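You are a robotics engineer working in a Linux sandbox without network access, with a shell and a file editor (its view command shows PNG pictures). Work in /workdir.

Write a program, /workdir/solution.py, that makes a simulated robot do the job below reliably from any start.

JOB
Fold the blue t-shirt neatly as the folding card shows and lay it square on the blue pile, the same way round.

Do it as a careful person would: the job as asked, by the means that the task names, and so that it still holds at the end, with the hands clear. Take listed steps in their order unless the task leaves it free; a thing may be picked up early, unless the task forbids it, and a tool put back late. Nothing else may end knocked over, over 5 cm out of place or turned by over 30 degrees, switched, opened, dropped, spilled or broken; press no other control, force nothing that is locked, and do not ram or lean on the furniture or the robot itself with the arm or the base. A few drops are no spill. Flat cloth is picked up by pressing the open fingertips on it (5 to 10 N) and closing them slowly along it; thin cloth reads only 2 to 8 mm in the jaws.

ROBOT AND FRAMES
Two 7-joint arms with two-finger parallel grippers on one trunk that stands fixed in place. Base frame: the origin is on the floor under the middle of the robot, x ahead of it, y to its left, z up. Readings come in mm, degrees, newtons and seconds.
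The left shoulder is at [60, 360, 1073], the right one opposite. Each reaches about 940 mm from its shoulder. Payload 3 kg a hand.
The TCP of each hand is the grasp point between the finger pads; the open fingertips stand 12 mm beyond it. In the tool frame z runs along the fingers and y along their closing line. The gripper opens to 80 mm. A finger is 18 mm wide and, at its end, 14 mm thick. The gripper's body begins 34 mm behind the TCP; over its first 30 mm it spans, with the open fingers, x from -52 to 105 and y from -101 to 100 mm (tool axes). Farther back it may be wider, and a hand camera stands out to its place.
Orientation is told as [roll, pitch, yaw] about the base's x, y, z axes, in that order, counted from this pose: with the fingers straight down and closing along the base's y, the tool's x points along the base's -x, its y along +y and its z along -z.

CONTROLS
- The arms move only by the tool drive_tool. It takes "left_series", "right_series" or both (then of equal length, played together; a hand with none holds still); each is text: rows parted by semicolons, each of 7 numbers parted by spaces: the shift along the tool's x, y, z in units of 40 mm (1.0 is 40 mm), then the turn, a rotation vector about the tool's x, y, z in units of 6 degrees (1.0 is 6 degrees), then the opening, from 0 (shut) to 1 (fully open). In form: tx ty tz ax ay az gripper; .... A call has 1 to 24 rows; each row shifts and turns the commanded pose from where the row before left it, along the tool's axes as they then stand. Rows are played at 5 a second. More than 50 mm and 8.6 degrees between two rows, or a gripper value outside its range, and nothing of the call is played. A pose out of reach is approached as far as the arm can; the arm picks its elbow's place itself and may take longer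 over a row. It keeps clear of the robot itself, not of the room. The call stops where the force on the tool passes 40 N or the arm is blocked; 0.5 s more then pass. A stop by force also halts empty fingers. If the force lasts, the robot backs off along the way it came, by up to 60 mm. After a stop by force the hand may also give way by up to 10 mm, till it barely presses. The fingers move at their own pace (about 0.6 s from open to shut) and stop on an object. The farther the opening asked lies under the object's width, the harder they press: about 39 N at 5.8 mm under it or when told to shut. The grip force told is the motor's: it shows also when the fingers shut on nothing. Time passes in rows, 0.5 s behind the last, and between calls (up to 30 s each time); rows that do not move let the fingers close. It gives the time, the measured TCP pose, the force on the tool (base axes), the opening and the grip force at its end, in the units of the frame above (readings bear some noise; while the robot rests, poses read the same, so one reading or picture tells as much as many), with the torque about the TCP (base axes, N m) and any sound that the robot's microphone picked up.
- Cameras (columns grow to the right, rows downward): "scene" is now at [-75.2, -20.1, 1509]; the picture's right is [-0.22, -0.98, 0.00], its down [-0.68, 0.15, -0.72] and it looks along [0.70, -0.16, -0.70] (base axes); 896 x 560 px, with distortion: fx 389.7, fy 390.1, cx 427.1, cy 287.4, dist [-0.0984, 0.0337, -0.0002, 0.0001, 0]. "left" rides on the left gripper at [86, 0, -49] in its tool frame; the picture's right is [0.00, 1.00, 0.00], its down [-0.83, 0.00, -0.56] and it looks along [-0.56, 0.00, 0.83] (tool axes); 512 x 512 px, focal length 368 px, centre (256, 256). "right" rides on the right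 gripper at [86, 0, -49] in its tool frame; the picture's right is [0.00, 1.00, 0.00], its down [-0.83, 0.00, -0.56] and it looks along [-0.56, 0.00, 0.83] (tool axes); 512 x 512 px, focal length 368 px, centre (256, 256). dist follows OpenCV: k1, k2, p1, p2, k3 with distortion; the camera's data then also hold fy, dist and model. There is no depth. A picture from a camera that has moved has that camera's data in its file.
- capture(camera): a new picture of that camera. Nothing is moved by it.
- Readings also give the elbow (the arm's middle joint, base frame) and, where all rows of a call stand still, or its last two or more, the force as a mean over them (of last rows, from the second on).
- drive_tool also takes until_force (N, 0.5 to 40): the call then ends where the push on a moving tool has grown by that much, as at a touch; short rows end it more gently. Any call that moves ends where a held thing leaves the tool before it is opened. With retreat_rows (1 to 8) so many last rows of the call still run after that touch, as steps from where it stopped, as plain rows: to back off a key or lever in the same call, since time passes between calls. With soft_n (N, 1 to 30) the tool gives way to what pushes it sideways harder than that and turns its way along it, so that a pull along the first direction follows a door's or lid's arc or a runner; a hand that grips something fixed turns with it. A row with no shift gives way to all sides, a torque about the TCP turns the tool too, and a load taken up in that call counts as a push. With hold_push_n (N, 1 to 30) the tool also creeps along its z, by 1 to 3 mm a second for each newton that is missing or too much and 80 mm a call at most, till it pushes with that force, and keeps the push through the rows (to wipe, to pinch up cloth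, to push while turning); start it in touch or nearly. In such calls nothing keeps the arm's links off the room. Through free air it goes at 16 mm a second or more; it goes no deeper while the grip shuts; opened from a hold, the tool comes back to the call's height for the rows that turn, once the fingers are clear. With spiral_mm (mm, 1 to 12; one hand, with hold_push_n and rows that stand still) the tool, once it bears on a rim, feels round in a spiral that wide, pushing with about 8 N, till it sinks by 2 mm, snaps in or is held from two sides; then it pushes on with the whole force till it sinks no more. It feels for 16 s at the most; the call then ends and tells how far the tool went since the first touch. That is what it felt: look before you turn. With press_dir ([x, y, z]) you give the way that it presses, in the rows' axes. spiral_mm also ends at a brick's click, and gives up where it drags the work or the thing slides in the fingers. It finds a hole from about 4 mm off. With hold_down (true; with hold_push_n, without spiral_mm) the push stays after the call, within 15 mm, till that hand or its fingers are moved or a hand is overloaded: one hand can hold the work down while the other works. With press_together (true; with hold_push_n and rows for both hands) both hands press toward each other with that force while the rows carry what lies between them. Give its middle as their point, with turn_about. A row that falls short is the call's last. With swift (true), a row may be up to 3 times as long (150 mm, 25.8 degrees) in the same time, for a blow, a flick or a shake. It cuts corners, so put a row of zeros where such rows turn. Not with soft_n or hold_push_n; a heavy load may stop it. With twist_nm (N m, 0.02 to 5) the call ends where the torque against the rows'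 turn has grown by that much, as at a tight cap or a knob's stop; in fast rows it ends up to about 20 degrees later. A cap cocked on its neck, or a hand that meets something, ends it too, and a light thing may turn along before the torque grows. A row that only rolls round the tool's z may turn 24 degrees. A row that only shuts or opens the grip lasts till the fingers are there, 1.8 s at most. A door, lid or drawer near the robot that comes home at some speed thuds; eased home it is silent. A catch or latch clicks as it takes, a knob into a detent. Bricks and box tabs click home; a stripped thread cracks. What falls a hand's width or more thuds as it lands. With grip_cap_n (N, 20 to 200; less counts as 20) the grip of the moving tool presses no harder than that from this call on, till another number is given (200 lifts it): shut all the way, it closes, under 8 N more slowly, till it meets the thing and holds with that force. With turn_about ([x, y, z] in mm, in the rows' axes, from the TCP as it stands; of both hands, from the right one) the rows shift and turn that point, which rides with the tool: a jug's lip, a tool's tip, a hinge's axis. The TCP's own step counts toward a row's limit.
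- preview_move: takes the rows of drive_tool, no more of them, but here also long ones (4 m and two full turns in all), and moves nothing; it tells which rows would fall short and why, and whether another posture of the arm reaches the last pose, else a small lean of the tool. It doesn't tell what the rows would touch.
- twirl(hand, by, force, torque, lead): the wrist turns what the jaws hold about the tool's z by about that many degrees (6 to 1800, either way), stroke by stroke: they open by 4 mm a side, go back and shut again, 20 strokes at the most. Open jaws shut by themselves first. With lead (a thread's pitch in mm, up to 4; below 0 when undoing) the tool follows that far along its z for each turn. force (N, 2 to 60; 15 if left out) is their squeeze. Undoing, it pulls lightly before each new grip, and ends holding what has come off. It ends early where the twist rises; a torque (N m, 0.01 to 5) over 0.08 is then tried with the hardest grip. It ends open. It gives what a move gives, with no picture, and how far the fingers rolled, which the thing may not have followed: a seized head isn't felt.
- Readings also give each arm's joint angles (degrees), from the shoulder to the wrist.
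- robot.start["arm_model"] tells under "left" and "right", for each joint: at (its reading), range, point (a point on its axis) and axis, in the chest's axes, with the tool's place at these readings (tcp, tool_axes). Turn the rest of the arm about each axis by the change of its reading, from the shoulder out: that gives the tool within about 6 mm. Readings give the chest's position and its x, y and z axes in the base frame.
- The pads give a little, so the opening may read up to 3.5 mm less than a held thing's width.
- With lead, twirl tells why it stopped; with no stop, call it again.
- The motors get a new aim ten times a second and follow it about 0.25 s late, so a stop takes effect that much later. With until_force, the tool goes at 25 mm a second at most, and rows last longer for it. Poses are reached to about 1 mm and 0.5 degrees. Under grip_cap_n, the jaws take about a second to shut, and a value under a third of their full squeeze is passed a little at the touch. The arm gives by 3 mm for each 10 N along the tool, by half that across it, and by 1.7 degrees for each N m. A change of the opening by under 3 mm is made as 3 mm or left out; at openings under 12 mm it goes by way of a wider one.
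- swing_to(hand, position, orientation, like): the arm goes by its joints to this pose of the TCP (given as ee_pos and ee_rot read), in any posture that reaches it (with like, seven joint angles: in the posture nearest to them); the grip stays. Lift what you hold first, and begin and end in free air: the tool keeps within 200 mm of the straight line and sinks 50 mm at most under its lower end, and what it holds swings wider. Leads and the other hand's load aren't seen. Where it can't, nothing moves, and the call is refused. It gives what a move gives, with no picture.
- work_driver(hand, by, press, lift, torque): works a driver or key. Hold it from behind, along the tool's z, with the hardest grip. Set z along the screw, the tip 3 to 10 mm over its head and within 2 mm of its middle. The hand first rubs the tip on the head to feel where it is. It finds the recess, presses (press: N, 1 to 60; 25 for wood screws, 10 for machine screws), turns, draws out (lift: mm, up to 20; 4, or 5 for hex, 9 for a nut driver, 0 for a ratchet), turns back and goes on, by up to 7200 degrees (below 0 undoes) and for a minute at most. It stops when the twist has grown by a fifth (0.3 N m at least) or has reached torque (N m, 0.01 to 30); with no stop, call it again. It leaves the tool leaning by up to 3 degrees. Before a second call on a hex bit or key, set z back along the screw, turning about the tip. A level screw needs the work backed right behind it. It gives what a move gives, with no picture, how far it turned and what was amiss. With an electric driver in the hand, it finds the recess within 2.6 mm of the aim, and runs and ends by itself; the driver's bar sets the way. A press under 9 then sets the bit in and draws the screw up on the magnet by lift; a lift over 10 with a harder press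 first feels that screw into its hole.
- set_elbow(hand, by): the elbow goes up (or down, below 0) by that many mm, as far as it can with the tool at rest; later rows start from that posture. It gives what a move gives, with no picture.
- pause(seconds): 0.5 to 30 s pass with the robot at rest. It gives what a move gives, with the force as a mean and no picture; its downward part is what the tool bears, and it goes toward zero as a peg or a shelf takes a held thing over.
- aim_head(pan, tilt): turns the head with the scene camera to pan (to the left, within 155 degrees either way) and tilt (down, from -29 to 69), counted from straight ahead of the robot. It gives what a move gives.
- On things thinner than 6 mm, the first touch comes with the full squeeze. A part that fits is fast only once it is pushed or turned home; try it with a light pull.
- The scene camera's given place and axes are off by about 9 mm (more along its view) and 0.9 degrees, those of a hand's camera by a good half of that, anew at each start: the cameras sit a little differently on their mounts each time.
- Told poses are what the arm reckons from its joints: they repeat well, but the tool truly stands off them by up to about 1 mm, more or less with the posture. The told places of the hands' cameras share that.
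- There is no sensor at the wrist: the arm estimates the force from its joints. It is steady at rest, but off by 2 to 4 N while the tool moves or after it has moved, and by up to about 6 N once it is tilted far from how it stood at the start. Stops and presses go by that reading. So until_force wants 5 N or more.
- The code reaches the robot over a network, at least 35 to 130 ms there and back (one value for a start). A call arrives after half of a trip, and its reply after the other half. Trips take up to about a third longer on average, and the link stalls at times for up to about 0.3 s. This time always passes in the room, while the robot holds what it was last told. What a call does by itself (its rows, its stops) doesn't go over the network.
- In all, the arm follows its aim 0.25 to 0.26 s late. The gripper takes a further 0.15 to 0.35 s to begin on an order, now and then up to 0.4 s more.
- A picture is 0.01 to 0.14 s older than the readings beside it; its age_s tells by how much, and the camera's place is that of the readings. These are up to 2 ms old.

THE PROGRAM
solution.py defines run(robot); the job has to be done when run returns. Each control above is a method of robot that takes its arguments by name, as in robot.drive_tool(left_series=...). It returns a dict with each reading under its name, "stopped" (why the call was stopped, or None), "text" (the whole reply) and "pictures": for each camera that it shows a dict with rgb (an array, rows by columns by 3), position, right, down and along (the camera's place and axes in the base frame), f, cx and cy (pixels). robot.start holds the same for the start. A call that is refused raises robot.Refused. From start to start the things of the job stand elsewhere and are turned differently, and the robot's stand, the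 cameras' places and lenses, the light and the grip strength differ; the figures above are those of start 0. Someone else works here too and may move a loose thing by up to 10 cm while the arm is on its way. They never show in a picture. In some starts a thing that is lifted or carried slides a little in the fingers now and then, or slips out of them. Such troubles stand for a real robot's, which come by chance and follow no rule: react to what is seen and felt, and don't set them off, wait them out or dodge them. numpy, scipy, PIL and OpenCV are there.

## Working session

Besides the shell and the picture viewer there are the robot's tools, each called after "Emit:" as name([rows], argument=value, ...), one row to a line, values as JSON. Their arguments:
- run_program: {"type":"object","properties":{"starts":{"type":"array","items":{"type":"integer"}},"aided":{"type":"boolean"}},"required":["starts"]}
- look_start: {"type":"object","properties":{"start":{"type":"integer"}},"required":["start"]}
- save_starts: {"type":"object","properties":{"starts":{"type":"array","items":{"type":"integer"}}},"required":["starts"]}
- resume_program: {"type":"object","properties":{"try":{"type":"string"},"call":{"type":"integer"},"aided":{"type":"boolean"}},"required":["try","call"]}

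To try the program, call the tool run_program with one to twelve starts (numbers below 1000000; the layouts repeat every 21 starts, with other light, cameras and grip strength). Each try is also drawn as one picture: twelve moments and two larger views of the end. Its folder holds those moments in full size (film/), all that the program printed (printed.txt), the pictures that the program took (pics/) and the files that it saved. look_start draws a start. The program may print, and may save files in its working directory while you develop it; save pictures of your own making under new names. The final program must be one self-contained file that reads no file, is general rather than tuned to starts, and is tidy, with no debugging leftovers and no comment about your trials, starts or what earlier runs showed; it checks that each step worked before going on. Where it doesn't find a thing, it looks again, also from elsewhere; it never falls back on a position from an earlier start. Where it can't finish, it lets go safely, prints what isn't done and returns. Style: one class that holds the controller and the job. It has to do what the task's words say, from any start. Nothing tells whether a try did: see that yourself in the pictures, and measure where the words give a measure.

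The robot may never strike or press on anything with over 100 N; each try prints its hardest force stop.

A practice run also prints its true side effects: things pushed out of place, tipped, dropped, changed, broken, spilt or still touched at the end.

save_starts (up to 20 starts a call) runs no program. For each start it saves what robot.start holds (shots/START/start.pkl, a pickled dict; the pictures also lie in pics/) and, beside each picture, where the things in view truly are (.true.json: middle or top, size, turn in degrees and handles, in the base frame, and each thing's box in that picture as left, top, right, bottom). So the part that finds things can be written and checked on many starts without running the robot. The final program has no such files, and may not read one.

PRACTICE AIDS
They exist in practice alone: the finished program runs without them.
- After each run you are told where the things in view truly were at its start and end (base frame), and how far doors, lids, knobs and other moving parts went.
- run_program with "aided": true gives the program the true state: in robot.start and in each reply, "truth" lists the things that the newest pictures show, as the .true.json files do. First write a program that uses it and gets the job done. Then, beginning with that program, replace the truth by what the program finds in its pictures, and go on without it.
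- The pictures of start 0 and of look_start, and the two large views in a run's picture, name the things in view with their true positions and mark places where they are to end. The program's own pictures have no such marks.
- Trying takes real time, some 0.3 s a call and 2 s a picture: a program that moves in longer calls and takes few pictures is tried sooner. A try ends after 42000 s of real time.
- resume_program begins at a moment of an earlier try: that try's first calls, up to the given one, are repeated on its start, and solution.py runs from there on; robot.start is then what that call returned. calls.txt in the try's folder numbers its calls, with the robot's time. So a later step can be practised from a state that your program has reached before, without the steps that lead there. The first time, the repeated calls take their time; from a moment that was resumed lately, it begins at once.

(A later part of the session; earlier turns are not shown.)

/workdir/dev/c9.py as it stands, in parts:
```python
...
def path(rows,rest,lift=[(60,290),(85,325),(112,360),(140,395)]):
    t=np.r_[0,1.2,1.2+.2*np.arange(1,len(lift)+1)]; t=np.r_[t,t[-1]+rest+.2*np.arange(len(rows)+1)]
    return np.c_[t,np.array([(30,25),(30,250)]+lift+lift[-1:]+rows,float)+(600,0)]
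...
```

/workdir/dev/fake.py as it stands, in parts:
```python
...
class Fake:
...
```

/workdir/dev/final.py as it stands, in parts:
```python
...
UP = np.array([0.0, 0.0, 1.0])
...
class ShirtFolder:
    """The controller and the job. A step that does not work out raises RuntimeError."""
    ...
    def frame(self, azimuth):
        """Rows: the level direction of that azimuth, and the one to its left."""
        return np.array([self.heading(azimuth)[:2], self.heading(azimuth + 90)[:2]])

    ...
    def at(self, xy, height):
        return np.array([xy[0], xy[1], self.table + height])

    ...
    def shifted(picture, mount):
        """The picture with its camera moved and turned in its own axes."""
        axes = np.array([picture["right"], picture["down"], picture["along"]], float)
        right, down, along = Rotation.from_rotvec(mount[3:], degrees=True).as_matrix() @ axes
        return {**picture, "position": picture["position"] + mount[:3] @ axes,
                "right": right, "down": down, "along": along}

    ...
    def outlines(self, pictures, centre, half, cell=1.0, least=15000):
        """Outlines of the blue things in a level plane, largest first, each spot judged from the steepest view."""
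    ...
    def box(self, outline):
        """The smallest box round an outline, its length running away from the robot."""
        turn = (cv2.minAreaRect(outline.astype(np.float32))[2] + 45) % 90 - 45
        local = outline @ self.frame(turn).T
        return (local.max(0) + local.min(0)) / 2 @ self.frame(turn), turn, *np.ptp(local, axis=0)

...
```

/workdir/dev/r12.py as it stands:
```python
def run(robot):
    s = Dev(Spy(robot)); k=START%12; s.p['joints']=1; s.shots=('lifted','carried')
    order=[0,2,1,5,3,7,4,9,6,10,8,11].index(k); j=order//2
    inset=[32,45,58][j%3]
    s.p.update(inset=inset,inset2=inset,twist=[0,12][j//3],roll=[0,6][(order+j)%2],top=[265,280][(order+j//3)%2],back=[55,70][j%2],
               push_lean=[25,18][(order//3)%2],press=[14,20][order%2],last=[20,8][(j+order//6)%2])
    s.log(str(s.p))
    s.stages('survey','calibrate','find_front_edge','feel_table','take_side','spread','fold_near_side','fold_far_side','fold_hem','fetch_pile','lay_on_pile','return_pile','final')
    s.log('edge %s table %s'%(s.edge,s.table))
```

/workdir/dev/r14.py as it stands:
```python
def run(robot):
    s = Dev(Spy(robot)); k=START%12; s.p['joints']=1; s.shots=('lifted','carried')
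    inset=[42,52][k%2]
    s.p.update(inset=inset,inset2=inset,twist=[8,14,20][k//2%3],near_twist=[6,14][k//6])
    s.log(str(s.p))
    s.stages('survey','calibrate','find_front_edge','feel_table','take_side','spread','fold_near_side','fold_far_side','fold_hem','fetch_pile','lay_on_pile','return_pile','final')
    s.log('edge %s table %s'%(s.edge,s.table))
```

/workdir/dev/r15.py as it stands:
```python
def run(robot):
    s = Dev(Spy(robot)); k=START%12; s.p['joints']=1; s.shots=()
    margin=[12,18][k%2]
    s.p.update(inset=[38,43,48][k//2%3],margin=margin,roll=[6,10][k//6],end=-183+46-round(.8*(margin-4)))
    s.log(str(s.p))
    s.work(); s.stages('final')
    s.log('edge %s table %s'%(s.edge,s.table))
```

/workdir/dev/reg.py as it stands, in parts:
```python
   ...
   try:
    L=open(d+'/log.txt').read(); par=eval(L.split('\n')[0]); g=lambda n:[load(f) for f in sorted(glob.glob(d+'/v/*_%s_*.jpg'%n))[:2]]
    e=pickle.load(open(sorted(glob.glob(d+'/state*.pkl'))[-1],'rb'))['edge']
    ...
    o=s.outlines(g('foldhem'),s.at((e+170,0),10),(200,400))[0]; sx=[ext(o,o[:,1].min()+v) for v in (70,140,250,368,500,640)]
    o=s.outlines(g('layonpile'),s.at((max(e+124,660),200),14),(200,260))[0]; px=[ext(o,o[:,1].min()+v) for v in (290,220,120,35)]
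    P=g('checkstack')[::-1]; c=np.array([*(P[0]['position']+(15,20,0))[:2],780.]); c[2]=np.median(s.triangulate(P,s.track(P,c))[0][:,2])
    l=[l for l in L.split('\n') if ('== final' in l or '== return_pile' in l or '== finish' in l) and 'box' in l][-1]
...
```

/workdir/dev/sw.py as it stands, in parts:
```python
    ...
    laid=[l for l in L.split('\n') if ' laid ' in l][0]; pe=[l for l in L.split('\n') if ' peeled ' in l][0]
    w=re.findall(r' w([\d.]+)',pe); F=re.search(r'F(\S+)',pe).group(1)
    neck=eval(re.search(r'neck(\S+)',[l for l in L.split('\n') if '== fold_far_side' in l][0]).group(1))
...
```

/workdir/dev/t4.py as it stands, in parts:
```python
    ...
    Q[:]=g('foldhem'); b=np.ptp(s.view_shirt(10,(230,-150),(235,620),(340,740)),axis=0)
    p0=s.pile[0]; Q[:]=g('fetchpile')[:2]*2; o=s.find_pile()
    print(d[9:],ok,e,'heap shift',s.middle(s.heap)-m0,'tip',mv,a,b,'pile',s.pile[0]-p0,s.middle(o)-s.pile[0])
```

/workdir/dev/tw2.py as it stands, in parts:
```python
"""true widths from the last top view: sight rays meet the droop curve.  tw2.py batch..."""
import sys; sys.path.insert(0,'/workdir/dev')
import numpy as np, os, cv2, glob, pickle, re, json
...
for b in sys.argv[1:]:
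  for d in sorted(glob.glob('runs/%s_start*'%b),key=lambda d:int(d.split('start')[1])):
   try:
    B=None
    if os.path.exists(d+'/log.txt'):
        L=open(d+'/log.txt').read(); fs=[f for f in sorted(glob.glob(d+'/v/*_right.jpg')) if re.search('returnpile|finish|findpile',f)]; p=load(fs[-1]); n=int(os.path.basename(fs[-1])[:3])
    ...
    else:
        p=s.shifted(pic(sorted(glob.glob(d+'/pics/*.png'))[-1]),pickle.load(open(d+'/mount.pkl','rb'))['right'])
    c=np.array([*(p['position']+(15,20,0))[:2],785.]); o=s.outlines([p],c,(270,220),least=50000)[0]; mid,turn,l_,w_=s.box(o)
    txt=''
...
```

```bash
cd /workdir; cat > dev/ps.py <<'E'
"""per side: packet flare against the laid shirt's sides"""
import sys; sys.path.insert(0,'/workdir/dev')
import numpy as np, os, cv2, glob, pickle, re, json
import fake, final as S
fake.S=S; UP=S.UP
def load(f):
    p=pickle.load(open(f[:-4]+'.cam','rb')); p['rgb']=cv2.imread(f)[...,::-1].copy(); p['free']=np.unpackbits(p['free']).reshape(p['rgb'].shape[:2]); return p
def pic(f):
    j=json.load(open(f[:-4]+'.json')); j={k:(np.array(v) if isinstance(v,list) else v) for k,v in j.items()}
    j['rgb']=cv2.imread(f)[...,::-1].copy(); j['free']=np.ones(j['rgb'].shape[:2],np.uint8); return j
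s=S.ShirtFolder(fake.Fake()); s.table=740.; out=pickle.load(open('dev/ps.pkl','rb')) if os.path.exists('dev/ps.pkl') else {}
for b in sys.argv[1:]:
  for d in sorted(glob.glob('runs/%s_start*'%b),key=lambda d:int(d.split('start')[1])):
   try:
    if os.path.exists(d+'/log.txt'):
        par=eval(open(d+'/log.txt').readline()); g=lambda n:[load(f) for f in sorted(glob.glob(d+'/v/*_%s_*.jpg'%n))]
        K=g('layonpile')[:2]; Bp=g('fetchpile')[-1]; La=g('checkstack')[1]; St=g('foldhem')[:2]
    else:
        par={}; m=pickle.load(open(d+'/mount.pkl','rb')); fs=sorted(glob.glob(d+'/pics/*.png'))[3:]; g=lambda i:s.shifted(pic(fs[i]),m['left' if 'left' in fs[i] else 'right'])
        lefts=[i for i,f in enumerate(fs) if 'left' in f]; k=lefts[-1]; K=[g(k),g(k+1)]; Bp=g(k-1); La=g(k+3); St=[g(lefts[-2]),g(lefts[-2]+1)]
        for p in K+St: p['free'][355:,:150]=0; p['free'][355:,-150:]=0
    e=K[0]['position'][0]-30
    strip=s.outlines(St,s.at((e+170,0),10),(200,400))[0]
    packet=s.outlines(K,s.at((max(e+124,660),200),14),(200,260))[0]
    top=lambda p,z:s.outlines([p],np.array([*(p['position']+(15,20,0))[:2],z]),(270,220),least=50000)[0]
    pile=s.box(top(Bp,774.)); laid=(top(La,785.)-pile[0])@s.frame(pile[1]).T
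    out[d[5:]]=dict(par=par,edge=e,strip=strip,packet=packet,laid=laid,pile=pile)
   except Exception as x: print(d,'--',repr(x)[:60])
pickle.dump(out,open('dev/ps.pkl','wb'))
E
python dev/ps.py 034 036 037 041 042 045 046; cat > dev/ps2.py <<'E'
import pickle,numpy as np
from scipy.optimize import least_squares
D=pickle.load(open('dev/ps.pkl','rb')); R=[]; N=[]
def line(p):
    x,y=np.transpose(p); return least_squares(lambda k:k[0]+k[1]*y-x,np.polyfit(y,x,1)[::-1],loss='cauchy',f_scale=3).x
for n,r in D.items():
    if n in('037_start100','037_start106'): continue
    o=r['packet']; y0=o[:,1].min(); end=o[abs(o[:,1]-y0-55)<25,0]; mid=(end.min()+end.max())/2; sides=np.median(end[end<mid]),np.median(end[end>mid]); x=np.mean(sides)
    fold=o[(abs(o[:,0]-x)<100)&(o[:,1]<y0+80)]; y,sl=line((fold-(x,0))[:,::-1]); a=np.arctan(sl); q=(o-(x,y))@np.array([[np.cos(a),np.sin(a)],[-np.sin(a),np.cos(a)]]).T
    far=lambda v,w=12:q[abs(q[:,1]-v)<w,0].max(); near=lambda v,w=12:-q[abs(q[:,1]-v)<w,0].min()
    tw=r['par'].get('twist',10); 
    if n[:3]=='046': tw=10+np.clip((np.ptp(o[abs(o[:,1]-y0-120)<12,0])-267)/10,-.5,2)
    L=r['laid']; c=L[abs(L[:,0]+150)<15,1]; c=(c.max()+c.min())/2; aside={'034':0,'036':7,'037':7,'041':7,'042':5,'045':5,'046':1}[n[:3]]
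    sh=L[L[:,0]>0,1]
    R.append([min(tw,12.5),np.ptp(sides),far(120),far(220),far(270,40),near(120),near(220),near(270,40),np.degrees(a),r['edge']>535,sh.max()-c,c-sh.min(),sh.max()-sh.min(),c,sh.max()-aside,-sh.min()+aside]); N.append(n)
R=np.array(R,float); d=dict(zip('t w f1 f2 f3 n1 n2 n3 a e L R W c Lp Rp'.split(),R.T)); d['p1']=d['f1']+d['n1']; d['p2']=d['f2']+d['n2']; d['p3']=d['f3']+d['n3']
if __name__=='__main__':
  print({k:(round(v.mean(),1),round(v.std(),1)) for k,v in d.items()}); print('corr L R',np.corrcoef(d['L'],d['R'])[0,1].round(2))
  for name,sets in (('W',(['t'],['t','p1'],['t','p2'],['t','p3'],['t','w','p2'],['t','e','p2'],['t','f2','n2'],['t','w','p1','p3'],['t','a','p2'])),('L',(['t'],['t','f2'],['t','f2','n2'],['t','f3','n3'],['t','f2','n2','e','a'])),('R',(['t'],['t','n2'],['t','f2','n2'],['t','f3','n3'],['t','f2','n2','e','a']))):
    print(name); Y=d[name]
    for cols in sets:
        X=np.c_[np.array([d[c] for c in cols]).T,np.ones(len(Y))]; k=np.linalg.lstsq(X,Y,rcond=None)[0]; s=(Y-X@k).std(ddof=X.shape[1]); print('  ',cols,np.round(k,2).tolist(),'se',(s*np.sqrt(np.diag(np.linalg.inv(X.T@X))))[:-1].round(2),'res %.1f'%s,len(Y))
E
python dev/ps2.py
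```

```text
runs/034_start65 -- IndexError('list index out of range')
runs/037_start106 -- IndexError('list index out of range')
{'t': (np.float64(10.4), np.float64(0.9)), 'w': (np.float64(260.6), np.float64(7.8)), 'f1': (np.float64(134.9), np.float64(7.1)), 'f2': (np.float64(145.4), np.float64(11.4)), 'f3': (np.float64(147.8), np.float64(13.5)), 'n1': (np.float64(138.5), np.float64(5.3)), 'n2': (np.float64(142.3), np.float64(7.6)), 'n3': (np.float64(145.1), np.float64(9.4)), 'a': (np.float64(-1.2), np.float64(1.6)), 'e': (np.float64(0.5), np.float64(0.5)), 'L': (np.float64(149.2), np.float64(6.6)), 'R': (np.float64(151.7), np.float64(7.9)), 'W': (np.float64(300.9), np.float64(9.0)), 'c': (np.float64(4.9), np.float64(3.1)), 'Lp': (np.float64(149.6), np.float64(6.5)), 'Rp': (np.float64(151.3), np.float64(6.6)), 'p1': (np.float64(273.5), np.float64(10.2)), 'p2': (np.float64(287.7), np.float64(14.2)), 'p3': (np.float64(292.9), np.float64(16.6))}
corr L R -0.24
W
   ['t'] [-2.39, 325.88] se [1.15] res 8.9 81
   ['t', 'p1'] [-2.43, 0.59, 163.98] se [0.83 0.07] res 6.5 81
   ['t', 'p2'] [-1.27, 0.44, 186.39] se [0.83 0.05] res 6.3 81
   ['t', 'p3'] [-1.02, 0.37, 202.97] se [0.86 0.04] res 6.5 81
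   ['t', 'w', 'p2'] [-1.34, 0.08, 0.42, 173.57] se [0.84 0.11 0.06] res 6.4 81
   ['t', 'e', 'p2'] [-1.29, 0.64, 0.44, 186.41] se [0.83 1.42 0.05] res 6.4 81
   ['t', 'f2', 'n2'] [-1.27, 0.45, 0.44, 186.8] se [0.84 0.06 0.1 ] res 6.4 81
   ['t', 'w', 'p1', 'p3'] [-1.76, -0.21, 0.51, 0.17, 184.56] se [0.83 0.15 0.16 0.07] res 6.1 81
   ['t', 'a', 'p2'] [-1.25, 0.35, 0.44, 188.95] se [0.83 0.45 0.05] res 6.4 81
L
   ['t'] [0.21, 147.03] se [0.86] res 6.7 81
   ['t', 'f2'] [0.44, 0.26, 107.5] se [0.78 0.06] res 6.1 81
   ['t', 'f2', 'n2'] [0.64, 0.25, 0.13, 88.44] se [0.79 0.06 0.09] res 6.0 81
   ['t', 'f3', 'n3'] [0.71, 0.22, 0.09, 97.25] se [0.8  0.05 0.07] res 6.0 81
   ['t', 'f2', 'n2', 'e', 'a'] [0.5, 0.31, 0.07, 0.26, -0.89, 88.98] se [0.79 0.07 0.1  1.38 0.49] res 6.0 81
R
   ['t'] [-2.61, 178.86] se [0.99] res 7.7 81
   ['t', 'n2'] [-2.06, 0.34, 125.46] se [0.96 0.11] res 7.3 81
   ['t', 'f2', 'n2'] [-1.91, 0.2, 0.31, 98.36] se [0.92 0.07 0.11] res 7.0 81
   ['t', 'f3', 'n3'] [-1.79, 0.17, 0.25, 108.93] se [0.93 0.06 0.09] res 7.1 81
   ['t', 'f2', 'n2', 'e', 'a'] [-1.71, 0.1, 0.42, 0.51, 1.38, 96.45] se [0.9  0.08 0.11 1.57 0.57] res 6.8 81
```

```bash
cd /workdir && grep -n "def take_across" -A28 dev/sol_031.py | head -60; grep -n "inset" dev/sol_03[0246].py dev/sol_027.py dev/r12.py dev/r14.py dev/r15.py | cut -c1-220; grep -E "pinched|lifted|laid" runs/031_start26/log.txt | cut -c1-120; ls runs/031_start26/v | grep jpg | tr '\n' ' '
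```

```text
679:    def take_across(self, middle, turn, width, inset, thickness, roll=0.0):
680-        """Pinch all layers at two spots on a line that runs away from the robot.
681-
682-        The near hand pinches first and then leans back, to make room for the far arm.
683-        """
684-        opening = self.p.get("open", 0.8)
685-        half = width / 2 - inset
686-        far, near = (middle + SIDE[h] * half * self.heading(turn)[:2] for h in HANDS)
687-        lean = np.degrees(np.arcsin(np.clip((near[0] - 470) / 287, 0.38, 0.62)))
688-        tip = Rotation.from_rotvec(roll * self.heading(turn), degrees=True).as_matrix()
689-
690-        def grip(hand, xy, height, lean=0):
691-            position, axes = self.level_grip(hand, xy, height, turn - 180 * (hand == "left"), turn, lean)
692-            return position, tip @ axes
693-
694-        def take(hand, pose):
695-            for least in (6.2, 5, 3):
696-                if self.pinch({hand: pose}, opening, least, self.p.get("force", 8), self.p.get("rows", 4), 49):
697-                    return
698-            raise self.Failed("the layers of the shirt could not be picked up together")
699-
700-        first = grip("right", near, thickness, lean - self.p.get("near_twist", 10))
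701-        self.found = far, near, turn, width, lean
702-        self.move(left=(self.at(far + (-70, 260), 260), self.attitude(-110), opening),
703-                  right=[(first[0] + (0, -120, 220), None, opening), (first[0] + 90 * UP, first[1])])
704-        take("right", first)
705-        held = {"left": grip("left", far, thickness), "right": grip("right", near, thickness + 6, lean)}
706-        self.move(step=80, right=held["right"], left=[(held["left"][0] + (-15, 130, 150), held["left"][1]), (held["left"][0] + 70 * UP,)])
707-        take("left", held["left"])
dev/sol_030.py:608:    def take_across(self, middle, turn, width, inset, thickness, roll=0.0):
dev/sol_030.py:614:        half = width / 2 - inset
dev/sol_030.py:671:        self.take_across(np.array([x, y]), turn, np.ptp(edges), self.p.get("inset", 45), 4)
dev/sol_030.py:726:        self.take_across(spot, turn, np.ptp(sides), self.p.get("inset2", 45), 7, self.p.get("roll", 6))
dev/sol_032.py:680:    def take_across(self, middle, turn, width, inset, thickness, roll=0.0):
dev/sol_032.py:686:        half = width / 2 - inset
dev/sol_032.py:740:        self.take_across(np.array([x, y]), turn, np.ptp(edges), self.p.get("inset", 42), 4)
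dev/sol_032.py:798:        self.take_across(spot, turn, np.ptp(sides), self.p.get("inset2", 46), 7, self.p.get("roll", 6))
dev/sol_034.py:685:    def take_across(self, middle, turn, width, inset, thickness, roll=0.0):
dev/sol_034.py:691:        half = width / 2 - inset
dev/sol_034.py:745:        self.take_across(np.array([x, y]), turn, np.ptp(edges), self.p.get("inset", 42), 4)
dev/sol_034.py:803:        self.take_across(spot, turn, np.ptp(sides), self.p.get("inset2", 46), 7, self.p.get("roll", 6))
dev/sol_036.py:685:    def take_across(self, middle, turn, width, inset, thickness, roll=0.0):
dev/sol_036.py:691:        half = width / 2 - inset
dev/sol_036.py:746:        self.take_across(np.array([x, y]), turn, np.ptp(edges), self.p.get("inset", 42), 4)
dev/sol_036.py:805:        self.take_across(spot, turn, np.ptp(sides), self.p.get("inset2", 46), 7, self.p.get("roll", 6))
dev/sol_027.py:608:    def take_across(self, middle, turn, width, inset, thickness, least, roll=0.0):
dev/sol_027.py:611:        half = width / 2 - inset
dev/sol_027.py:658:            if self.take_across(np.array([x, y]), turn, np.ptp(edges), self.p.get("inset", 45), 14, (5, 3, 0.7)[attempt]):
dev/sol_027.py:713:            if self.take_across(spot, turn, np.ptp(sides), self.p.get("inset2", 45), 20, (5, 3, 0.7)[attempt], self.p.get("roll", 0)):
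dev/r12.py:4:    inset=[32,45,58][j%3]
dev/r12.py:5:    s.p.update(inset=inset,inset2=inset,twist=[0,12][j//3],roll=[0,6][(order+j)%2],top=[265,280][(order+j//3)%2],back=[55,70][j%2],
dev/r14.py:3:    inset=[42,52][k%2]
dev/r14.py:4:    s.p.update(inset=inset,inset2=inset,twist=[8,14,20][k//2%3],near_twist=[6,14][k//6])
dev/r15.py:4:    s.p.update(inset=[38,43,48][k//2%3],margin=margin,roll=[6,10][k//6],end=-183+46-round(.8*(margin-4)))
33 pinched t30.3 L[772,6,759] w3.9 R[599,-278,755] w3.1 J[22,74,8,47,-4,58,-64][7,34,1,126,-2,21,10] F6,6 @06:43
46 pinched t50.9 L[603,285,758] w4.3 R[612,-322,756] w4.3 J[-4,34,10,125,-16,22,-71][9,34,-4,124,6,22,-90] F6,6 @06:51
49 laid t60.1 L[783,319,766] w3.9 R[783,-300,766] w3.9 J[-3,56,8,80,-9,46,-82][10,56,-7,80,9,45,-90] own[[731,333,742],[
59 pinched t78.8 L[690,288,1002] w64.0 R[579,29,758] w8.2 J[0,18,7,104,-3,57,-102][52,44,-14,110,5,18,39] F-1,8 @07:01
65 pinched t88.5 L[762,27,758] w7.8 R[573,30,762] w7.4 J[16,70,17,56,-19,57,-148][63,46,-24,115,2,7,46] F8,1 @07:06
66 lifted t92.5 L[763,369,1133] w7.0 R[575,360,1134] w7.4 J[-26,42,32,54,5,96,-182][61,48,-11,55,4,36,60] F[1,-2,0][-1,-
67 laid t96.6 L[760,40,778] w7.0 R[575,40,777] w7.0 J[14,65,17,61,-19,56,-148][63,44,-24,114,-1,9,49] own[[754,298,752],
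93 pinched t131.8 L[692,273,1001] w64.0 R[578,24,761] w8.2 J[-16,21,27,103,-11,58,-95][30,42,5,112,-26,14,61] F-0,10 @07
98 pinched t140.1 L[763,13,759] w7.8 R[573,20,764] w7.4 J[16,78,28,42,-36,68,-144][47,42,-13,116,-33,3,75] F7,2 @07:23
99 lifted t142.7 L[762,68,1126] w7.4 R[576,70,1129] w7.4 J[-7,46,48,57,-16,79,-156][33,8,8,109,-11,39,53] F[1,0,-2][0,-1
101 laid t150.5 L[457,-203,814] w7.0 R[514,-383,813] w7.4 J[31,48,30,95,-48,46,14][-12,17,5,142,52,30,-164] own[[699,-14
002_getready_scene.jpg 004_getready_left.jpg 005_getready_right.jpg 007_getready_left.jpg 008_getready_right.jpg 010_getready_left.jpg 011_getready_right.jpg 013_getready_left.jpg 014_getready_right.jpg 016_getready_left.jpg 017_getready_right.jpg 019_getready_left.jpg 020_getready_right.jpg 025_takeside_left.jpg 026_takeside_right.jpg 028_takeside_right.jpg 032_pinched_left.jpg 033_pinched_right.jpg 040_foldfarside_left.jpg 041_foldfarside_right.jpg 045_pinched_left.jpg 046_pinched_right.jpg 053_foldhem_left.jpg 054_foldhem_right.jpg 059_pinched_right.jpg 065_pinched_left.jpg 074_fetchpile_right.jpg 076_fetchpile_right.jpg 083_fetchpile_right.jpg 085_fetchpile_right.jpg 087_layonpile_left.jpg 088_layonpile_right.jpg 093_pinched_right.jpg 098_pinched_left.jpg 106_checkstack_right.jpg 108_checkstack_right.jpg 115_returnpile_right.jpg 117_returnpile_right.jpg 119_final_right.jpg 
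```

```bash
cd /workdir && cat dev/r11.py | head -70; head -1 -q runs/027_start*/log.txt | cut -c1-150; cat dev/kin.py
```

```text
def run(robot):
    s = Dev(Spy(robot)); s.shots=(); s.p['joints']=1; k=START%6; s.save=lambda:0
    s.log(str(s.p)); s.park(); s.table=740+62.; s.edge=[560,510][k%2]; inset=[32,45,58][k//2]
    s.holding=lambda:True
    def poly(P):
        P=np.array(P,float); return np.concatenate([np.linspace(a,b,int(np.linalg.norm(b-a))) for a,b in zip(P,np.roll(P,-1,0))])
    def view(height,y=(170,-230)):
        axes = s.attitude(0, -8)
        s.move(**{h: [(s.at((s.edge + 30, v), 440-62) - axes @ CAMERA_IN_TOOL, axes, 1.0), ()] for h, v in zip(HANDS, y)})
        for h in HANDS: s.relax(h)
        n=s.edge+27; W=276
        if s.stage=='foldhem': return poly([(n,342),(n+W,342),(n+W,-345),(n,-345)])
        return poly([(n,345),(n+W,345),(n+W,0),(n,0)])
    def nopinch(grips,thickness,opening,least=0,step=120):
        s.move(step=step,**{h: [(p + 45 * UP, axes, opening), (p + 6 * UP,)] for h, (p, axes) in grips.items()}); s.note('pinch')
        if s.stage=='foldhem' and not hasattr(s,'swept'):
            s.swept=1; keep=s.aim['right']; p=keep[0]
            s.move(right=(p,s.attitude(0,8)),turn=2,step=5,until_force=10)
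            a=s.measured('right')[1]; lean=np.degrees(np.arcsin(a[0,2])); s.log('   sweep %s lean %.1f top %.0f was %.1f F%s'%(s.state['stopped'],lean,s.measured('right')[0][0]+12*a[0,2]-287*a[0,2],np.degrees(np.arcsin(keep[1][0,2])),s.state['left_force']))
            s.move(right=keep)
        s.table=740. if s.stage!='foldhem' else 740.+40
        return True
    s.pinch=nopinch; s.view_shirt=view; s.p.update(inset=inset,inset2=inset,twist=[0,12][START//6%2],elbow=START//6%2)
    s.log(str(s.p)); s.stages('fold_hem','part_hands')
    s.table=740+62.; s.pile=(np.array([max(s.edge+65,600),-232.]),[6,-6][k//2%2],353,282); s.pile_top=779+25
    s.stages('lay_on_pile')
    s.move(left=((500, 450, 1100), s.attitude(-80)), right=(s.aim["right"][0] + (140, 0, 120), s.attitude(90))); s.note('end')
{'joints': 1, 'inset': 32, 'inset2': 32, 'twist': 0, 'roll': 0, 'top': 265, 'back': 55, 'push_lean': 25, 'press': 14, 'last': 20}
{'joints': 1, 'inset': 45, 'inset2': 45, 'twist': 0, 'roll': 6, 'top': 265, 'back': 70, 'push_lean': 25, 'press': 14, 'last': 8}
{'joints': 1, 'inset': 45, 'inset2': 45, 'twist': 12, 'roll': 6, 'top': 265, 'back': 55, 'push_lean': 18, 'press': 20, 'last': 8}
{'joints': 1, 'inset': 58, 'inset2': 58, 'twist': 12, 'roll': 0, 'top': 265, 'back': 70, 'push_lean': 18, 'press': 20, 'last': 20}
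{'joints': 1, 'inset': 32, 'inset2': 32, 'twist': 0, 'roll': 6, 'top': 280, 'back': 55, 'push_lean': 25, 'press': 20, 'last': 20}
{'joints': 1, 'inset': 58, 'inset2': 58, 'twist': 0, 'roll': 0, 'top': 265, 'back': 55, 'push_lean': 18, 'press': 14, 'last': 20}
{'joints': 1, 'inset': 32, 'inset2': 32, 'twist': 12, 'roll': 6, 'top': 280, 'back': 70, 'push_lean': 25, 'press': 14, 'last': 20}
{'joints': 1, 'inset': 45, 'inset2': 45, 'twist': 0, 'roll': 0, 'top': 280, 'back': 70, 'push_lean': 18, 'press': 20, 'last': 8}
{'joints': 1, 'inset': 45, 'inset2': 45, 'twist': 12, 'roll': 0, 'top': 280, 'back': 55, 'push_lean': 25, 'press': 14, 'last': 8}
{'joints': 1, 'inset': 58, 'inset2': 58, 'twist': 0, 'roll': 6, 'top': 280, 'back': 55, 'push_lean': 18, 'press': 20, 'last': 20}
{'joints': 1, 'inset': 58, 'inset2': 58, 'twist': 12, 'roll': 6, 'top': 280, 'back': 70, 'push_lean': 18, 'press': 14, 'last': 20}
{'joints': 1, 'inset': 32, 'inset2': 32, 'twist': 12, 'roll': 0, 'top': 265, 'back': 70, 'push_lean': 25, 'press': 20, 'last': 20}
import numpy as np, pickle
from scipy.spatial.transform import Rotation as Rot
from scipy.optimize import least_squares
from base import rot, V, rpy
M = pickle.load(open('/workdir/shots/0/start.pkl','rb'))['arm_model']
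def fk(h,q):
    m=M[h]; R=np.eye(3); t=np.zeros(3); pts=[]
    for a,p,d in zip(np.array(m['axis']),np.array(m['point']),np.radians(np.array(q)-m['at'])):
        pts.append(R@p+t+[0,0,1073]); r=Rot.from_rotvec(a*d).as_matrix(); t=t+R@(p-r@p); R=R@r
    return R@m['tcp']+t+[0,0,1073], R@np.array(m['tool_axes']).T, pts
def ik(h,p,R,q0=None):
    lo,hi=np.array(M[h]['range']).T
    q0=np.array(q0 if q0 is not None else [0,30,0,90,0,60,0],float)
    def f(q):
        a,b,_=fk(h,q); return np.r_[a-p,Rot.from_matrix(b@R.T).as_rotvec(degrees=True)*5,(q-q0)*.003]
    s=least_squares(f,np.clip(q0,lo+1,hi-1),bounds=(lo,hi),max_nfev=60); return s.x,np.linalg.norm(s.fun[:6])
if __name__=='__main__':
    for pit in (15,0,-15,-30,-45,-60,-75,-90):
        x=700
        while ik('right',V(x,-360,752),rot(0,pit,0))[1]<1: x+=10
        print(pit,x-10,ik('right',V(x-10,-360,752),rot(0,pit,0))[0].round())
```

```bash
cd /workdir && cat > dev/ins.py <<'E'
"""packet flare against the true insets of the first hang"""
import sys; sys.path.insert(0,'/workdir/dev')
import numpy as np, os, cv2, glob, pickle, re
import fake, final as S
fake.S=S
def load(f):
    p=pickle.load(open(f[:-4]+'.cam','rb')); p['rgb']=cv2.imread(f)[...,::-1].copy(); p['free']=np.unpackbits(p['free']).reshape(p['rgb'].shape[:2]); return p
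s=S.ShirtFolder(fake.Fake()); s.table=740.; R=[]
for b in sys.argv[1:]:
  for d in sorted(glob.glob('runs/%s_start*'%b),key=lambda d:int(d.split('start')[1])):
   try:
    L=open(d+'/log.txt').read().split('\n'); par=eval(L[0]); g=lambda n:[load(f) for f in sorted(glob.glob(d+'/v/*_%s_*.jpg'%n))[:2]]
    K=g('layonpile'); e=K[0]['position'][0]-30
    o=s.outlines(g('foldhem'),s.at((e+170,0),10),(200,400))[0]; y=o[:,1].min()+368; x=o[abs(o[:,1]-y)<15,0]; n_,f_=x.min(),x.max()
    i=[k for k,l in enumerate(L) if ' lifted ' in l][0]; l=[l for l in L[:i] if ' pinched ' in l][-1]; a,c=(eval(re.search(k+r'(\[\S+)',l).group(1)) for k in (' L',' R')); w=[float(v) for v in re.findall(r' w([\d.]+)',L[i])]
    o=s.outlines(K,s.at((max(e+124,660),200),14),(260,300))[0]; y0=o[:,1].min(); ex=lambda v:(lambda x:(x.min(),x.max()))(o[abs(o[:,1]-y0-v)<12,0]); p0,p2=ex(35),ex(220)
    R.append((par.get('twist',10),par.get('near_twist',10 if b>'027' else 0),f_-n_,f_-a[0],c[0]+5-n_,np.ptp(p0),np.ptp(p2),p2[1]-p0[1],p0[0]-p2[0],*w))
    if b<='031': print(d[5:].ljust(12),'tw %2.0f/%2.0f strip %3.0f insets %3.0f %3.0f packet %3.0f %3.0f flare far %3.0f near %3.0f w %.1f %.1f'%R[-1],flush=True)
   except Exception as x: print(d,'--',repr(x)[:60])
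R=np.array(R); R=R[(R[:,6]<380)&(R[:,5]>225)]; d=dict(zip('tf tn s inf inn p0 p2 ff fn wl wr'.split(),R.T)); d['fl']=d['p2']-d['s']; d['in']=(d['inf']+d['inn'])/2; d['t']=(d['tf']+d['tn'])/2
for name,sets in (('fl',(['t','in'],['t','in','s'],['tf','tn','inf','inn','s'])),('ff',(['tf','inf'],)),('fn',(['tn','inn'],))):
    Y=d[name]
    for cols in sets:
        X=np.c_[np.array([d[c] for c in cols]).T,np.ones(len(Y))]; k=np.linalg.lstsq(X,Y,rcond=None)[0]; s=(Y-X@k).std(ddof=X.shape[1]); print(name,cols,np.round(k,2).tolist(),'se',(s*np.sqrt(np.diag(np.linalg.inv(X.T@X))))[:-1].round(2),'res %.1f'%s,len(Y))
E
python dev/ins.py 027 030 031 032 034 036 037 041
```

```text
027_start0   tw  0/ 0 strip 264 insets  31  37 packet 279 344 flare far  46 near  19 w 6.5 6.1
027_start1   tw  0/ 0 strip 274 insets  46  52 packet 282 353 flare far  42 near  29 w 5.0 6.8
027_start2   tw  0/ 0 strip 276 insets  32  36 packet 279 336 flare far  30 near  27 w 7.5 6.6
027_start3   tw  0/ 0 strip 252 insets  56  64 packet 264 290 flare far  20 near   6 w 7.9 7.0
027_start4   tw 12/ 0 strip 275 insets  28  38 packet 285 313 flare far  10 near  18 w 7.7 6.7
runs/027_start5 -- IndexError('list index out of range')
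runs/027_start6 -- IndexError('list index out of range')
runs/027_start7 -- IndexError('list index out of range')
runs/027_start8 -- IndexError('list index out of range')
027_start9   tw 12/ 0 strip 273 insets  30  37 packet 282 323 flare far   7 near  34 w 7.0 7.7
027_start10  tw 12/ 0 strip 265 insets  45  52 packet 273 281 flare far   5 near   3 w 6.8 5.4
027_start11  tw 12/ 0 strip 277 insets  59  68 packet 278 304 flare far   5 near  21 w 6.5 7.2
030_start12  tw  8/ 6 strip 263 insets  41  41 packet 266 306 flare far  27 near  13 w 7.8 6.2
030_start13  tw  8/ 6 strip 271 insets  52  50 packet 274 312 flare far  28 near  10 w 7.7 6.9
030_start14  tw 14/ 6 strip 259 insets  43  41 packet 270 288 flare far  13 near   5 w 8.2 7.8
030_start15  tw 14/ 6 strip 280 insets  52  54 packet 286 302 flare far  18 near  -2 w 7.2 7.2
030_start16  tw 20/ 6 strip 263 insets  43  41 packet 273 312 flare far  16 near  23 w 8.3 7.8
030_start17  tw 20/ 6 strip 249 insets  51  51 packet 257 291 flare far  33 near   1 w 7.8 5.9
030_start18  tw  8/14 strip 263 insets  41  42 packet 273 278 flare far   2 near   3 w 8.4 6.2
030_start19  tw  8/14 strip 264 insets  52  50 packet 273 297 flare far  18 near   6 w 7.2 7.0
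030_start20  tw 14/14 strip 275 insets  40  42 packet 281 296 flare far   7 near   8 w 6.2 7.4
030_start21  tw 14/14 strip 265 insets  52  50 packet 273 281 flare far   1 near   7 w 8.2 7.0
030_start22  tw 20/14 strip 260 insets  43  40 packet 266 301 flare far  33 near   2 w 7.8 7.3
030_start23  tw 20/14 strip 273 insets  52  52 packet 281 269 flare far  -8 near  -4 w 6.3 7.7
031_start24  tw 10/10 strip 274 insets  41  37 packet 279 317 flare far  25 near  13 w 8.2 7.6
031_start25  tw 10/10 strip 267 insets  39  37 packet 272 315 flare far  41 near   2 w 7.3 6.3
031_start26  tw 10/10 strip 267 insets  42  41 packet 276 306 flare far  15 near  15 w 7.0 7.4
031_start27  tw 10/10 strip 270 insets  47  41 packet 272 315 flare far  29 near  14 w 6.9 6.9
031_start28  tw 10/10 strip 272 insets  47  48 packet 271 307 flare far  38 near  -2 w 7.4 7.4
031_start29  tw 10/10 strip 265 insets  49  46 packet 262 312 flare far  36 near  14 w 8.4 7.4
031_start30  tw 10/10 strip 273 insets  37  38 packet 279 310 flare far  28 near   3 w 7.2 7.9
031_start31  tw 10/10 strip 263 insets  38  37 packet 262 296 flare far  28 near   6 w 7.5 6.1
031_start32  tw 10/10 strip 266 insets  42  43 packet 272 312 flare far  24 near  16 w 7.6 7.6
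031_start33  tw 10/10 strip 266 insets  43  42 packet 264 294 flare far  28 near   2 w 6.8 6.6
031_start34  tw 10/10 strip 252 insets  47  45 packet 256 309 flare far  40 near  13 w 7.4 7.4
031_start35  tw 10/10 strip 260 insets  47  46 packet 270 286 flare far  19 near  -3 w 7.6 6.7
runs/032_start37 -- IndexError('list index out of range')
runs/037_start106 -- IndexError('list index out of range')
fl ['t', 'in'] [-2.21, -0.9, 98.75] se [0.39 0.23] res 10.9 90
fl ['t', 'in', 's'] [-2.44, -0.93, -0.3, 179.92] se [0.4  0.22 0.14] res 10.7 90
fl ['tf', 'tn', 'inf', 'inn', 's'] [-1.23, -1.21, -0.46, -0.47, -0.29, 179.61] se [0.39 0.44 0.2  0.29 0.15] res 10.9 90
ff ['tf', 'inf'] [-0.93, -0.31, 45.91] se [0.33 0.15] res 10.4 90
fn ['tn', 'inn'] [-1.35, -0.38, 37.67] se [0.23 0.16] res 7.4 90
```

```bash
cd /workdir; ls; wc -l dev/final.py; cmp dev/final.py solution.py && echo same
```

```text
dev
pics
runs
shots
solution.py
start0
952 dev/final.py
same
```

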